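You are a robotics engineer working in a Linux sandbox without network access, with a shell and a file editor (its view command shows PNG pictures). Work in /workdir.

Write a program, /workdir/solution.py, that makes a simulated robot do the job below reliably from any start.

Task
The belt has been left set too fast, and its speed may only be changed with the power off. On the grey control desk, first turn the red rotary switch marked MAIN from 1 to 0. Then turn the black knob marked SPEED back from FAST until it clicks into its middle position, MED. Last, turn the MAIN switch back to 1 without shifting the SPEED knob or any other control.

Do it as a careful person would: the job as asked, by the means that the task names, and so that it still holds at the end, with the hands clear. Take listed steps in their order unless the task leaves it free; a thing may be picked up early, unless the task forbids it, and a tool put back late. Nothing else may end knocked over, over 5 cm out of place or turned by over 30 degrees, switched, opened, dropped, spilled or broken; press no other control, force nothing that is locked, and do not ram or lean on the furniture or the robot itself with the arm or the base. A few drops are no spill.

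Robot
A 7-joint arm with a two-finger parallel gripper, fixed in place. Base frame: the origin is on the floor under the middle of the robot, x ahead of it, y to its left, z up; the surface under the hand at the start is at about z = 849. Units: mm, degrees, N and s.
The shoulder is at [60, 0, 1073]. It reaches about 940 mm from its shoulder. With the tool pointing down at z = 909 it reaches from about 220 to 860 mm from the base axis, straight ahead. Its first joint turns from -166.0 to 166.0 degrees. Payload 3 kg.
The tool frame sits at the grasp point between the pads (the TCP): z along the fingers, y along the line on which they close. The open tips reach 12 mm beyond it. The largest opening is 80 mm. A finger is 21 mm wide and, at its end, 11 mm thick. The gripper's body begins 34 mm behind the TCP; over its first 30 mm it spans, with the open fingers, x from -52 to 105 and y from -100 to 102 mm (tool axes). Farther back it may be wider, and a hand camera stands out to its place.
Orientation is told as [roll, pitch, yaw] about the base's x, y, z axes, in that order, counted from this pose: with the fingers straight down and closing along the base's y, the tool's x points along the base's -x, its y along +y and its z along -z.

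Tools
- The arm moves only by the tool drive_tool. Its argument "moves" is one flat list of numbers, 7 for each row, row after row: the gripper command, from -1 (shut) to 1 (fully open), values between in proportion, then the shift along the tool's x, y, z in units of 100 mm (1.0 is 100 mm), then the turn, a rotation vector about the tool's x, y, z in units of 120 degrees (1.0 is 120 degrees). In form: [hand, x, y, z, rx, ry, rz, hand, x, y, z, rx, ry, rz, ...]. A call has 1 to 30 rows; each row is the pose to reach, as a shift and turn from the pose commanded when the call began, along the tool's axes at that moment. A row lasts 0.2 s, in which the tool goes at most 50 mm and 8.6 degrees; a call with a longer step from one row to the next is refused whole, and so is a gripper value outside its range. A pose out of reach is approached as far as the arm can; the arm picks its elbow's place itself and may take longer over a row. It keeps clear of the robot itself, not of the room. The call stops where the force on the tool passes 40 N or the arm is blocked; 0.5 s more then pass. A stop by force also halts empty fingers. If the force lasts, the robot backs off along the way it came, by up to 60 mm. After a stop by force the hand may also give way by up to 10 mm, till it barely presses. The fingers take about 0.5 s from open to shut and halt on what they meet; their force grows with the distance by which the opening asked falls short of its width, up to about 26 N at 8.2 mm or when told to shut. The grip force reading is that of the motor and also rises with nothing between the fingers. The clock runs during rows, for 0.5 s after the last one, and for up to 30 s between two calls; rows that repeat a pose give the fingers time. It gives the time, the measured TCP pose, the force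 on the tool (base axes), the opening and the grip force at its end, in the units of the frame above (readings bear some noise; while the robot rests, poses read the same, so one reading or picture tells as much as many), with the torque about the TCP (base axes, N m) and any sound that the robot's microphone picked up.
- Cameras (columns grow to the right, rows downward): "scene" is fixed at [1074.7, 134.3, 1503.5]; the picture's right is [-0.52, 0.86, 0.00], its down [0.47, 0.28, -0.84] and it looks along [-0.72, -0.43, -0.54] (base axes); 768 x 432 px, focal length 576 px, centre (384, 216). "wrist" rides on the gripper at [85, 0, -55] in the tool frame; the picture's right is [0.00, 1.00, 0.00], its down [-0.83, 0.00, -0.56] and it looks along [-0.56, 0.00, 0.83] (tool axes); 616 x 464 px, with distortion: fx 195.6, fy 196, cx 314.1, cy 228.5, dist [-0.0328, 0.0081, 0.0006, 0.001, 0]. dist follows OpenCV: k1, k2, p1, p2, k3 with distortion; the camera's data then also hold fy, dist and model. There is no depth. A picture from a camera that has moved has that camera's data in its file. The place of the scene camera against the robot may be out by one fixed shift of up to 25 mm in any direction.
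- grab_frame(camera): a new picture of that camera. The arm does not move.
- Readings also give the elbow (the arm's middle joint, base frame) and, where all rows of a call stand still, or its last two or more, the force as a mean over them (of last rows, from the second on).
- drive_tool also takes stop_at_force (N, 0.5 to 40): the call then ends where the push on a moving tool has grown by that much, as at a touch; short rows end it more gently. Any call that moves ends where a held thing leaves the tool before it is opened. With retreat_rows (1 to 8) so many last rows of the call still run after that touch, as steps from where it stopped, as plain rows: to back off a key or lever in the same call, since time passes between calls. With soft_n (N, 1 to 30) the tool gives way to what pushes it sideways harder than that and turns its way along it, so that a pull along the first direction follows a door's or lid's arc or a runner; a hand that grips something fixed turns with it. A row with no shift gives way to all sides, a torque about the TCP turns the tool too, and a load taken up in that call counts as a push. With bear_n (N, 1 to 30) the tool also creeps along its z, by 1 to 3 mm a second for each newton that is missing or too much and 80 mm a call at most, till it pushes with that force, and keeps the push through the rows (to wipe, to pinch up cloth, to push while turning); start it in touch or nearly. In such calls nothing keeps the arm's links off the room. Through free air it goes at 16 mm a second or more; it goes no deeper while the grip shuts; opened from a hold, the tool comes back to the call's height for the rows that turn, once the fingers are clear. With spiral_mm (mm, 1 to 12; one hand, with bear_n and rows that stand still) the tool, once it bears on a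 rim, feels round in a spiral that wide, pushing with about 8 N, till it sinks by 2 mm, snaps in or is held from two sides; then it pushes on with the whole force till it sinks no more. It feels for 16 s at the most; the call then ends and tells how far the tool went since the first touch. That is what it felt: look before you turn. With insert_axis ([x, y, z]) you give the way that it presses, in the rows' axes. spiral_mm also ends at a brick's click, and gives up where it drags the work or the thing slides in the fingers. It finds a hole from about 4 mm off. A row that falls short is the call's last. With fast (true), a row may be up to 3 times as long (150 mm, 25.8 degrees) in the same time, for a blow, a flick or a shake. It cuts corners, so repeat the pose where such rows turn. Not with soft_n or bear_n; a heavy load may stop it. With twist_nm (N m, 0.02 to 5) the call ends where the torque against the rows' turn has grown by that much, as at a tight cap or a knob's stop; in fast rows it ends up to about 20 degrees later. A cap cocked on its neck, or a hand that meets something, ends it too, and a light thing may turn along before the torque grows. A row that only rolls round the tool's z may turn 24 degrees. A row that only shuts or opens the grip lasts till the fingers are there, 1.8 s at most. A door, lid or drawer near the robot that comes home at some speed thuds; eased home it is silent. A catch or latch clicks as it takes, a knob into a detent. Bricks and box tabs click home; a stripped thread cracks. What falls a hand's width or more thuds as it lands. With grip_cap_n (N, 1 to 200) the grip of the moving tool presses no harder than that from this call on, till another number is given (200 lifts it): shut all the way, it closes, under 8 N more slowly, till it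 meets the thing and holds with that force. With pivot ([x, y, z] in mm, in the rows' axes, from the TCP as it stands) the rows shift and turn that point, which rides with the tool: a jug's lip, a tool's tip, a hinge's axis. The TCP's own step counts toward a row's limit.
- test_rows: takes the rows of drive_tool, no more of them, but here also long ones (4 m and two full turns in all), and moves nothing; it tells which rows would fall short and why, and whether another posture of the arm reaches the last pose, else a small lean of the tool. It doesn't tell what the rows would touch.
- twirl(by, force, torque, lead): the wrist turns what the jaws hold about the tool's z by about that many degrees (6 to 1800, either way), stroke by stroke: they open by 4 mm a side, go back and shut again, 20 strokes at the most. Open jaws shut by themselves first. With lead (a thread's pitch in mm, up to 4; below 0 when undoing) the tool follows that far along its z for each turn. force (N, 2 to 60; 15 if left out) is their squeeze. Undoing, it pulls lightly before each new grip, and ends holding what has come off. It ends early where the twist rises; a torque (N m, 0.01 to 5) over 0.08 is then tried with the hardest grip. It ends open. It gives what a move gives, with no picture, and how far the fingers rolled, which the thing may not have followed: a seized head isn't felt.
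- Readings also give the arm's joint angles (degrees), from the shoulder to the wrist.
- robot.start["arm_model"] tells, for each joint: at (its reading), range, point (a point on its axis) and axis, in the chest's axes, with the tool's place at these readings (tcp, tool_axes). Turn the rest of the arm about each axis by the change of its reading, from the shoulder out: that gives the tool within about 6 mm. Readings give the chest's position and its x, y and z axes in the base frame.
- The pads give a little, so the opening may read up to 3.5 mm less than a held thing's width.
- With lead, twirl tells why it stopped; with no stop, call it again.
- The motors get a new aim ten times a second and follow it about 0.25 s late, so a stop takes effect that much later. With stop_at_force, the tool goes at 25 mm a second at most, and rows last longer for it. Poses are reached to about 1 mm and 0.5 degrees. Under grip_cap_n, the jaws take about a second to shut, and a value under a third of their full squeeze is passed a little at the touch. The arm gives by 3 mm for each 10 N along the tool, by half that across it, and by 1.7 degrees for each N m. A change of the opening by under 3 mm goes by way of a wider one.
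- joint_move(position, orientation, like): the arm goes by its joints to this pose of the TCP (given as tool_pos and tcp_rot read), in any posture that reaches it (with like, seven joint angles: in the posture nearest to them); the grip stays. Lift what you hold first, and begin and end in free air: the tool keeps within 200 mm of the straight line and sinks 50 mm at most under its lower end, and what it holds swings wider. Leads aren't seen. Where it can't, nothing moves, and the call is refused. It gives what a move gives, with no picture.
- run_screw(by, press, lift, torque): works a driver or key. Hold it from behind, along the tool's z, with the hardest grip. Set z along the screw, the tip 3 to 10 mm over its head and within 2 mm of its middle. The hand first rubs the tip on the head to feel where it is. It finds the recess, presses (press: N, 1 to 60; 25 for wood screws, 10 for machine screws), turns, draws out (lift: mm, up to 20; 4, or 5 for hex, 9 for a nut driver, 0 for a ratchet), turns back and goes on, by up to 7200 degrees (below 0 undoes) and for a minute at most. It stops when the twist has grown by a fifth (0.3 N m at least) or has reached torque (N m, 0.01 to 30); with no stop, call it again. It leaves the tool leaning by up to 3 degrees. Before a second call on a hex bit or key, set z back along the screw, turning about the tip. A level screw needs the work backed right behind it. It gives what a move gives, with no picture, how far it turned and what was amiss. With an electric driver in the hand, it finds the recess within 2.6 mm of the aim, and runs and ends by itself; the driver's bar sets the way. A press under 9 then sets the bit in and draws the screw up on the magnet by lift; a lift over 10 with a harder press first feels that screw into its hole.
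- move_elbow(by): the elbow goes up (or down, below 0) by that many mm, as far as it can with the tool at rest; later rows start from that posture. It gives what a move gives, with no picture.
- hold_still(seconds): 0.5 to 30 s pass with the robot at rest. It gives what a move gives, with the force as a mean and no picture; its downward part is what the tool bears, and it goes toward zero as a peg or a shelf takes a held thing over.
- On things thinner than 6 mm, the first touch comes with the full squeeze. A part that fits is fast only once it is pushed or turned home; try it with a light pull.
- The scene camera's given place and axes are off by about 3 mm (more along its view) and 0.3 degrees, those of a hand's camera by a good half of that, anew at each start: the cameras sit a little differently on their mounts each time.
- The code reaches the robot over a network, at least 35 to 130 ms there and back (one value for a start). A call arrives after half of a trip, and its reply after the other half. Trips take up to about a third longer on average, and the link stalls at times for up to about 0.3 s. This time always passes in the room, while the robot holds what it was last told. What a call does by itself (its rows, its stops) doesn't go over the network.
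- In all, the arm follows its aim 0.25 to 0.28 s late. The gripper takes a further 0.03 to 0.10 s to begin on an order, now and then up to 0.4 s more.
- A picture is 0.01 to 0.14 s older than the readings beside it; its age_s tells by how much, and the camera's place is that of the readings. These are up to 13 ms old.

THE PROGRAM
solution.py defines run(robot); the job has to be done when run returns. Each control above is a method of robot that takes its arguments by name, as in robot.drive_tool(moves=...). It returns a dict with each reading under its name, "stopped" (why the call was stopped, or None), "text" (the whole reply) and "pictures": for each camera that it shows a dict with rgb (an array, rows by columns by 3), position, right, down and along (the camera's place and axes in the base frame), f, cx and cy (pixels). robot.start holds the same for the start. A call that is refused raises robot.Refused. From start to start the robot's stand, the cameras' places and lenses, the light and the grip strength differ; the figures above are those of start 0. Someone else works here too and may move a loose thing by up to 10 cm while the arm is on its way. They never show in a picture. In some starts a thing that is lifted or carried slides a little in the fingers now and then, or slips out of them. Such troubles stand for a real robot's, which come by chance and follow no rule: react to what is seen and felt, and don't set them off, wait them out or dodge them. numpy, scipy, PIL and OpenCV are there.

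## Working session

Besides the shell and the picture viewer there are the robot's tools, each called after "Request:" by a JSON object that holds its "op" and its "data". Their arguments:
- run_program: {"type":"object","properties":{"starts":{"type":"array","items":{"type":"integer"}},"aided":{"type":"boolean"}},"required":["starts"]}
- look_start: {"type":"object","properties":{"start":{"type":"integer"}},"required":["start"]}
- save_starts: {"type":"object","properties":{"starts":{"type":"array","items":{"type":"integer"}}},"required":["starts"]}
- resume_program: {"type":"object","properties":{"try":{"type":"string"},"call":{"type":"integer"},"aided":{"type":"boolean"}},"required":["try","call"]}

Start 0 reads:
time_s: 0.0
tool_pos: [474.7, -246.0, 1214.1]
tcp_rot: [0.0, 0.0, 0.0]
contact_force: [1.0, 0.4, 0.0]
ft_torque: [0.02, 0.0, -0.04]
grip_width: 79.7
finger_force: 0.0
joint angles: [-1.7, -16.0, -25.2, 113.2, -6.8, 81.5, -25.0]
elbow: [45.0, -34.2, 1396.0]
chest position: [-0.0, 0.0, 1073.0]
chest axes: [[1.0, 0.0, 0.0], [0.0, 1.0, 0.0], [0.0, 0.0, 1.0]]
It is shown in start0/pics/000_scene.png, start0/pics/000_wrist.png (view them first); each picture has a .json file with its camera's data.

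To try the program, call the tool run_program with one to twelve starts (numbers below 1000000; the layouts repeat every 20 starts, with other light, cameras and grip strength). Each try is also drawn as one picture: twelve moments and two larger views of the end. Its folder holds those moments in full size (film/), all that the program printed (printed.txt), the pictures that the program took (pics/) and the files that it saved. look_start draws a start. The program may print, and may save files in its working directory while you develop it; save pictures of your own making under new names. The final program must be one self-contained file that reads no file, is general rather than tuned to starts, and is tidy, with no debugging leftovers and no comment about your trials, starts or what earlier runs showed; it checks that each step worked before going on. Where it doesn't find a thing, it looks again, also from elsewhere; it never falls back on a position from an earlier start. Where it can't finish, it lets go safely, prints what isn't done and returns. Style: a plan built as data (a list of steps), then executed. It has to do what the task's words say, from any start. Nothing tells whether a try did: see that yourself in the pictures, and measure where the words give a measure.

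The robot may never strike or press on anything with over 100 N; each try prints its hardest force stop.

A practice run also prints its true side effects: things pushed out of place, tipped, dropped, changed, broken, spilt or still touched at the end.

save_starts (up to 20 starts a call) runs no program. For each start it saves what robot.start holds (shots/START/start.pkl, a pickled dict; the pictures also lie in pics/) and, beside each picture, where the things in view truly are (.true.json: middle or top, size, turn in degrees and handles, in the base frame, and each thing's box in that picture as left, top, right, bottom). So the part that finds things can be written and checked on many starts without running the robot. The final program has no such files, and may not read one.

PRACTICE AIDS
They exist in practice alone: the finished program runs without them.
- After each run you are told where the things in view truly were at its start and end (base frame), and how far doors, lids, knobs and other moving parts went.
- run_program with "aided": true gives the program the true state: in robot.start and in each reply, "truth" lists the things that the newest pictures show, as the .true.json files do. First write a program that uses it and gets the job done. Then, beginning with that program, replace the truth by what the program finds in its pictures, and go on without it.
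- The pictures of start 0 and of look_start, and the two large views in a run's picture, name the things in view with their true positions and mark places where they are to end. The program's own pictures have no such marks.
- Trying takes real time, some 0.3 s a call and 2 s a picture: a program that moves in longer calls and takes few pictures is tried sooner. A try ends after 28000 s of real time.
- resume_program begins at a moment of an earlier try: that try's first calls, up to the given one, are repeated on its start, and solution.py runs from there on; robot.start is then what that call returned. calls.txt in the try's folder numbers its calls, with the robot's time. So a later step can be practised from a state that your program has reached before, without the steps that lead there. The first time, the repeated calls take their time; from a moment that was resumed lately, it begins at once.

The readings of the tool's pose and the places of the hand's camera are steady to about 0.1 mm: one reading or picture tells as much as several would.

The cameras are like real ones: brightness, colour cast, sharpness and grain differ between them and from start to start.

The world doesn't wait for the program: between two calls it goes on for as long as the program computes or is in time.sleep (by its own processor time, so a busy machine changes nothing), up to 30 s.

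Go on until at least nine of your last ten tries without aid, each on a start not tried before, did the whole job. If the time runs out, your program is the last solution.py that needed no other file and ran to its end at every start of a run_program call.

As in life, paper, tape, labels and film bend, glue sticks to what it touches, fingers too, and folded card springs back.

```bash
cd /workdir; ls -laR . | head -50; cat start0/pics/*.json
```

```text
.:
total 16
drwxr-xr-x  4 agent agent 4096 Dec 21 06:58 .
drwxr-xr-x 22 root  root  4096 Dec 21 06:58 ..
drwxr-xr-x  2 agent agent 4096 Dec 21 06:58 pics
drwxr-xr-x  3 agent agent 4096 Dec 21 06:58 start0

./pics:
total 8
drwxr-xr-x 2 agent agent 4096 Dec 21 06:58 .
drwxr-xr-x 4 agent agent 4096 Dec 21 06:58 ..

./start0:
total 12
drwxr-xr-x 3 agent agent 4096 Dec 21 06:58 .
drwxr-xr-x 4 agent agent 4096 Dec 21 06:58 ..
drwxr-xr-x 2 agent agent 4096 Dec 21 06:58 pics

./start0/pics:
total 708
drwxr-xr-x 2 agent agent   4096 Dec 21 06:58 .
drwxr-xr-x 3 agent agent   4096 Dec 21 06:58 ..
-rw-r--r-- 1 agent agent    197 Jan  1  1970 000_scene.json
-rw-r--r-- 1 agent agent 405055 Jan  1  1970 000_scene.png
-rw-r--r-- 1 agent agent    272 Jan  1  1970 000_wrist.json
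-rw-r--r-- 1 agent agent 301321 Jan  1  1970 000_wrist.png
{"position": [1074.7, 134.3, 1503.5], "right": [-0.5177, 0.8556, 0.0], "down": [0.4657, 0.2818, -0.8388], "along": [-0.7177, -0.4342, -0.5444], "f": 576.1, "cx": 384.0, "cy": 216.0, "age_s": 0.032}{"position": [388.6, -246.0, 1268.6], "right": [-0.0009, 1.0, -0.0004], "down": [0.8269, 0.0009, 0.5624], "along": [0.5624, 0.0002, -0.8269], "f": 195.6, "cx": 314.1, "cy": 228.5, "fy": 196.0, "dist": [-0.0328, 0.0081, 0.0006, 0.001, 0], "model": "radial", "age_s": 0.043}
```

View /workdir/start0/pics/000_scene.png

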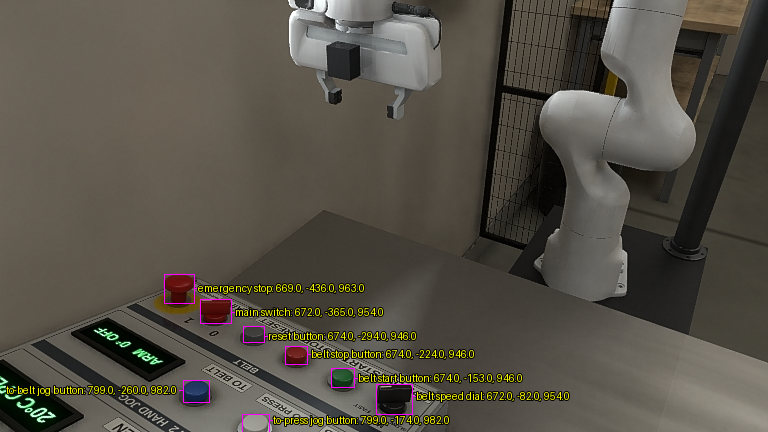

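View /workdir/start0/pics/000_wrist.png

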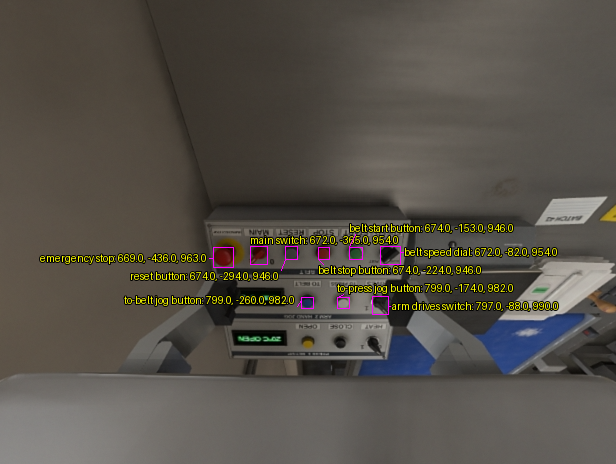

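Request:
{"op": "save_starts", "data": {"starts": [0,1,2,3,4,5,6,7,8,9,10,11,12,13,14,15,16,17,18,19]}}

```text
shots/0: start.pkl, pics/000_scene.true.json, pics/000_wrist.true.json
shots/1: start.pkl, pics/000_scene.true.json, pics/000_wrist.true.json
shots/2: start.pkl, pics/000_scene.true.json, pics/000_wrist.true.json
shots/3: start.pkl, pics/000_scene.true.json, pics/000_wrist.true.json
shots/4: start.pkl, pics/000_scene.true.json, pics/000_wrist.true.json
shots/5: start.pkl, pics/000_scene.true.json, pics/000_wrist.true.json
shots/6: start.pkl, pics/000_scene.true.json, pics/000_wrist.true.json
shots/7: start.pkl, pics/000_scene.true.json, pics/000_wrist.true.json
shots/8: start.pkl, pics/000_scene.true.json, pics/000_wrist.true.json
shots/9: start.pkl, pics/000_scene.true.json, pics/000_wrist.true.json
shots/10: start.pkl, pics/000_scene.true.json, pics/000_wrist.true.json
shots/11: start.pkl, pics/000_scene.true.json, pics/000_wrist.true.json
shots/12: start.pkl, pics/000_scene.true.json, pics/000_wrist.true.json
shots/13: start.pkl, pics/000_scene.true.json, pics/000_wrist.true.json
shots/14: start.pkl, pics/000_scene.true.json, pics/000_wrist.true.json
shots/15: start.pkl, pics/000_scene.true.json, pics/000_wrist.true.json
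shots/16: start.pkl, pics/000_scene.true.json, pics/000_wrist.true.json
shots/17: start.pkl, pics/000_scene.true.json, pics/000_wrist.true.json
shots/18: start.pkl, pics/000_scene.true.json, pics/000_wrist.true.json
shots/19: start.pkl, pics/000_scene.true.json, pics/000_wrist.true.json
```

```bash
cd /workdir; ls -R shots/0; cat shots/0/pics/*.true.json; python3 -c "
import pickle
d=pickle.load(open('shots/0/start.pkl','rb'))
for k,v in d.items():
    if k=='pictures':
        for c,p in v.items(): print(c,{a:(b if a!='rgb' else b.shape) for a,b in p.items()})
    else: print(k,repr(v))
"; nproc; python3 -c "import cv2,scipy,numpy;print(cv2.__version__,scipy.__version__,numpy.__version__)"
```

```text
shots/0:
pics
start.pkl

shots/0/pics:
000_scene.json
000_scene.png
000_scene.true.json
000_wrist.json
000_wrist.png
000_wrist.true.json
{"time_s": 0.0, "things": [{"name": "main switch", "centre": [672.0, -365.0, 954.0], "handles": [[670.0, -365.0, 961.0]], "moves": "turns", "axis": [0.28, 0.0, -0.96], "pivot": [676.0, -365.0, 939.0], "now": 90.0, "shut_open": [0.0, 90.0], "box": [200, 299, 231, 323]}, {"name": "belt speed dial", "centre": [672.0, -82.0, 954.0], "handles": [[670.0, -82.0, 961.0]], "moves": "turns", "axis": [0.28, 0.0, -0.96], "pivot": [676.0, -82.0, 939.0], "now": 90.0, "shut_open": [0.0, 90.0], "box": [376, 384, 412, 414]}, {"name": "belt stop button", "centre": [674.0, -224.0, 946.0], "handles": [[672.0, -224.0, 952.0]], "moves": "slides", "axis": [0.28, 0.0, -0.96], "now": -0.0, "shut_open": [0.0, 5.0], "box": [285, 346, 307, 364]}, {"name": "reset button", "centre": [674.0, -294.0, 946.0], "handles": [[672.0, -294.0, 952.0]], "moves": "slides", "axis": [0.28, 0.0, -0.96], "now": -0.0, "shut_open": [0.0, 5.0], "box": [243, 326, 264, 342]}, {"name": "belt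 start button", "centre": [674.0, -153.0, 946.0], "handles": [[672.0, -153.0, 952.0]], "moves": "slides", "axis": [0.28, 0.0, -0.96], "now": -0.0, "shut_open": [0.0, 5.0], "box": [331, 368, 354, 387]}, {"name": "emergency stop", "centre": [669.0, -436.0, 963.0], "handles": [[667.0, -436.0, 969.0]], "moves": "slides", "axis": [0.28, 0.0, -0.96], "now": 0.0, "shut_open": [0.0, 10.0], "box": [164, 274, 194, 303]}, {"name": "to-belt jog button", "centre": [799.0, -260.0, 982.0], "handles": [[797.0, -260.0, 988.0]], "moves": "slides", "axis": [0.28, 0.0, -0.96], "now": -0.0, "shut_open": [0.0, 5.0], "box": [183, 380, 209, 402]}, {"name": "to-press jog button", "centre": [799.0, -174.0, 982.0], "handles": [[797.0, -174.0, 988.0]], "moves": "slides", "axis": [0.28, 0.0, -0.96], "now": -0.0, "shut_open": [0.0, 5.0], "box": [242, 414, 269, 432]}, {"name": "arm drives switch", "centre": [797.0, -88.0, 990.0], "handles": [[795.0, -88.0, 996.0]], "moves": "turns", "axis": [0.28, 0.0, -0.96], "pivot": [801.0, -88.0, 975.0], "now": -0.0, "shut_open": [0.0, 90.0]}]}{"time_s": 0.0, "things": [{"name": "main switch", "centre": [672.0, -365.0, 954.0], "handles": [[670.0, -365.0, 961.0]], "moves": "turns", "axis": [0.28, 0.0, -0.96], "pivot": [676.0, -365.0, 939.0], "now": 90.0, "shut_open": [0.0, 90.0], "box": [250, 246, 267, 264]}, {"name": "belt speed dial", "centre": [672.0, -82.0, 954.0], "handles": [[670.0, -82.0, 961.0]], "moves": "turns", "axis": [0.28, 0.0, -0.96], "pivot": [676.0, -82.0, 939.0], "now": 90.0, "shut_open": [0.0, 90.0], "box": [380, 246, 400, 264]}, {"name": "belt stop button", "centre": [674.0, -224.0, 946.0], "handles": [[672.0, -224.0, 952.0]], "moves": "slides", "axis": [0.28, 0.0, -0.96], "now": -0.0, "shut_open": [0.0, 5.0], "box": [318, 247, 329, 259]}, {"name":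 "reset button", "centre": [674.0, -294.0, 946.0], "handles": [[672.0, -294.0, 952.0]], "moves": "slides", "axis": [0.28, 0.0, -0.96], "now": -0.0, "shut_open": [0.0, 5.0], "box": [285, 246, 297, 259]}, {"name": "belt start button", "centre": [674.0, -153.0, 946.0], "handles": [[672.0, -153.0, 952.0]], "moves": "slides", "axis": [0.28, 0.0, -0.96], "now": -0.0, "shut_open": [0.0, 5.0], "box": [349, 247, 362, 259]}, {"name": "emergency stop", "centre": [669.0, -436.0, 963.0], "handles": [[667.0, -436.0, 969.0]], "moves": "slides", "axis": [0.28, 0.0, -0.96], "now": 0.0, "shut_open": [0.0, 10.0], "box": [213, 247, 233, 267]}, {"name": "to-belt jog button", "centre": [799.0, -260.0, 982.0], "handles": [[797.0, -260.0, 988.0]], "moves": "slides", "axis": [0.28, 0.0, -0.96], "now": -0.0, "shut_open": [0.0, 5.0], "box": [301, 297, 313, 308]}, {"name": "to-press jog button", "centre": [799.0, -174.0, 982.0], "handles": [[797.0, -174.0, 988.0]], "moves": "slides", "axis": [0.28, 0.0, -0.96], "now": -0.0, "shut_open": [0.0, 5.0], "box": [337, 297, 349, 308]}, {"name": "arm drives switch", "centre": [797.0, -88.0, 990.0], "handles": [[795.0, -88.0, 996.0]], "moves": "turns", "axis": [0.28, 0.0, -0.96], "pivot": [801.0, -88.0, 975.0], "now": -0.0, "shut_open": [0.0, 90.0], "box": [372, 296, 388, 314]}]}stopped None
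text 'time_s: 0.0\ntool_pos: [474.7, -246.0, 1214.1]\ntcp_rot: [0.0, 0.0, 0.0]\ncontact_force: [1.0, 0.4, 0.0]\nft_torque: [0.02, 0.0, -0.04]\ngrip_width: 79.7\nfinger_force: 0.0\njoint angles: [-1.7, -16.0, -25.2, 113.2, -6.8, 81.5, -25.0]\nelbow: [45.0, -34.2, 1396.0]\nchest position: [-0.0, 0.0, 1073.0]\nchest axes: [[1.0, 0.0, 0.0], [0.0, 1.0, 0.0], [0.0, 0.0, 1.0]]'
time_s 0.0
tool_pos [474.7, -246.0, 1214.1]
tcp_rot [0.0, 0.0, 0.0]
contact_force [1.0, 0.4, 0.0]
ft_torque [0.02, 0.0, -0.04]
grip_width 79.7
finger_force 0.0
joint angles [-1.7, -16.0, -25.2, 113.2, -6.8, 81.5, -25.0]
elbow [45.0, -34.2, 1396.0]
chest position [-0.0, 0.0, 1073.0]
chest axes [[1.0, 0.0, 0.0], [0.0, 1.0, 0.0], [0.0, 0.0, 1.0]]
scene {'position': array([1074.7,  134.3, 1503.5]), 'right': array([-0.5177,  0.8556,  0.    ]), 'down': array([ 0.4657,  0.2818, -0.8388]), 'along': array([-0.7177, -0.4342, -0.5444]), 'f': 576.1, 'cx': 384.0, 'cy': 216.0, 'age_s': 0.032, 'rgb': (432, 768, 3)}
wrist {'position': array([ 388.6, -246. , 1268.6]), 'right': array([-9.e-04,  1.e+00, -4.e-04]), 'down': array([0.8269, 0.0009, 0.5624]), 'along': array([ 5.624e-01,  2.000e-04, -8.269e-01]), 'f': 195.6, 'cx': 314.1, 'cy': 228.5, 'fy': 196.0, 'dist': array([-0.0328,  0.0081,  0.0006,  0.001 ,  0.    ]), 'model': 'radial', 'age_s': 0.043, 'rgb': (464, 616, 3)}
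arm_model {'at': [-1.66, -15.97, -25.17, 113.16, -6.79, 81.47, -24.96], 'range': [[-164.0, 164.0], [-99.0, 99.0], [-164.0, 164.0], [6.0, 174.0], [-164.0, 164.0], [-33.0, 179.0], [-209.0, 119.0]], 'point': [[60.0, 0.0, 0.0], [60.0, 0.0, 0.0], [-26.9, 2.5, 303.8], [43.8, -34.6, 324.3], [395.0, -208.8, 348.1], [395.0, -208.8, 348.1], [474.7, -245.9, 241.0]], 'axis': [[0.0, 0.0, 1.0], [0.029, 0.9996, 0.0], [-0.2751, 0.008, 0.9614], [0.4349, 0.8928, 0.117], [0.8965, -0.4172, -0.1491], [0.4219, 0.9066, 0.0001], [-0.0006, 0.0005, -1.0]], 'slides': [False, False, False, False, False, False, False], 'tcp': [474.7, -245.9, 141.0], 'tool_axes': [[-1.0, -0.0001, 0.0007], [-0.0001, 1.0, 0.0005], [-0.0006, 0.0005, -1.0]]}
2
4.12.0 1.16.1 2.3.5
```

```bash
cd /workdir; mkdir -p v; python3 -c "
import pickle,numpy as np,cv2
for cam in ['scene','wrist']:
  for h in range(2):
    ims=[]
    for i in range(h*10,h*10+10):
        d=pickle.load(open(f'shots/{i}/start.pkl','rb'))
        im=np.ascontiguousarray(d['pictures'][cam]['rgb'][:,:,::-1])
        cv2.putText(im,str(i),(10,30),0,1,(0,255,255),2)
        ims.append(im)
    ims+= [0*ims[0]]*2
    cv2.imwrite(f'v/{cam}{h}.png',np.vstack([np.hstack(ims[r*3:r*3+3]) for r in range(4)]))
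"
python3 -c "
import json,pickle
for i in range(20):
    d=pickle.load(open(f'shots/{i}/start.pkl','rb'))
    print(i,d['tool_pos'],d['tcp_rot'],d['pictures']['scene']['position'],d['pictures']['wrist']['f'])
"
```

```text
0 [474.7, -246.0, 1214.1] [0.0, 0.0, 0.0] [1074.7  134.3 1503.5] 195.6
1 [313.6, 293.1, 1253.0] [0.0, 0.0, 0.0] [ 691.5  804.6 1612.5] 195.6
2 [404.8, 267.5, 1301.4] [0.0, 0.0, 0.0] [-326.1  732.2 1650.4] 195.6
3 [357.2, 387.5, 1214.5] [0.0, 0.0, 0.0] [ 947.   567.2 1648.5] 195.6
4 [302.4, -410.1, 1283.3] [0.0, 0.0, 0.0] [ 865.8   63.9 1715.3] 195.6
5 [469.8, 2.7, 1272.3] [0.0, 0.0, 0.0] [ 428.7  809.9 1628.3] 195.6
6 [278.0, 279.5, 1227.9] [0.0, 0.0, 0.0] [-454.7  719.2 1528.6] 195.6
7 [167.9, 455.2, 1287.3] [0.0, 0.0, 0.0] [ 827.2  861.8 1604.7] 195.6
8 [417.7, 127.2, 1251.2] [0.0, 0.0, 0.0] [ 875.8  457.7 1504.4] 195.6
9 [455.6, -55.7, 1296.7] [0.0, 0.0, 0.0] [ 646.6  677.5 1737.8] 195.6
10 [-42.6, 558.1, 1294.0] [0.0, 0.0, 0.0] [-272.6  958.5 1549.2] 195.6
11 [153.9, 345.0, 1301.5] [0.0, 0.0, 0.0] [ 698.4  841.  1643.3] 195.6
12 [475.3, 200.9, 1275.9] [0.0, 0.0, 0.0] [ 956.2  459.1 1533.5] 195.6
13 [495.7, 163.4, 1293.1] [0.0, 0.0, 0.0] [1030.4  454.3 1641.6] 195.6
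14 [406.8, 362.9, 1271.9] [0.0, 0.0, 0.0] [  12.4 1434.9 1678.3] 195.6
15 [407.0, -47.1, 1277.0] [0.0, 0.0, 0.0] [ -25.4  535.7 1674.9] 195.6
16 [358.7, -119.1, 1301.0] [0.0, 0.0, 0.0] [ 881.3  368.3 1791. ] 195.6
17 [-222.2, 513.6, 1217.3] [0.0, 0.0, 0.0] [  -4.8 1085.  1689.8] 195.6
18 [385.3, 357.1, 1216.6] [0.0, 0.0, 0.0] [ 408.3  716.1 1723.1] 195.6
19 [458.0, 203.9, 1250.4] [0.0, 0.0, 0.0] [ 891.9  772.1 1537.4] 195.6
```

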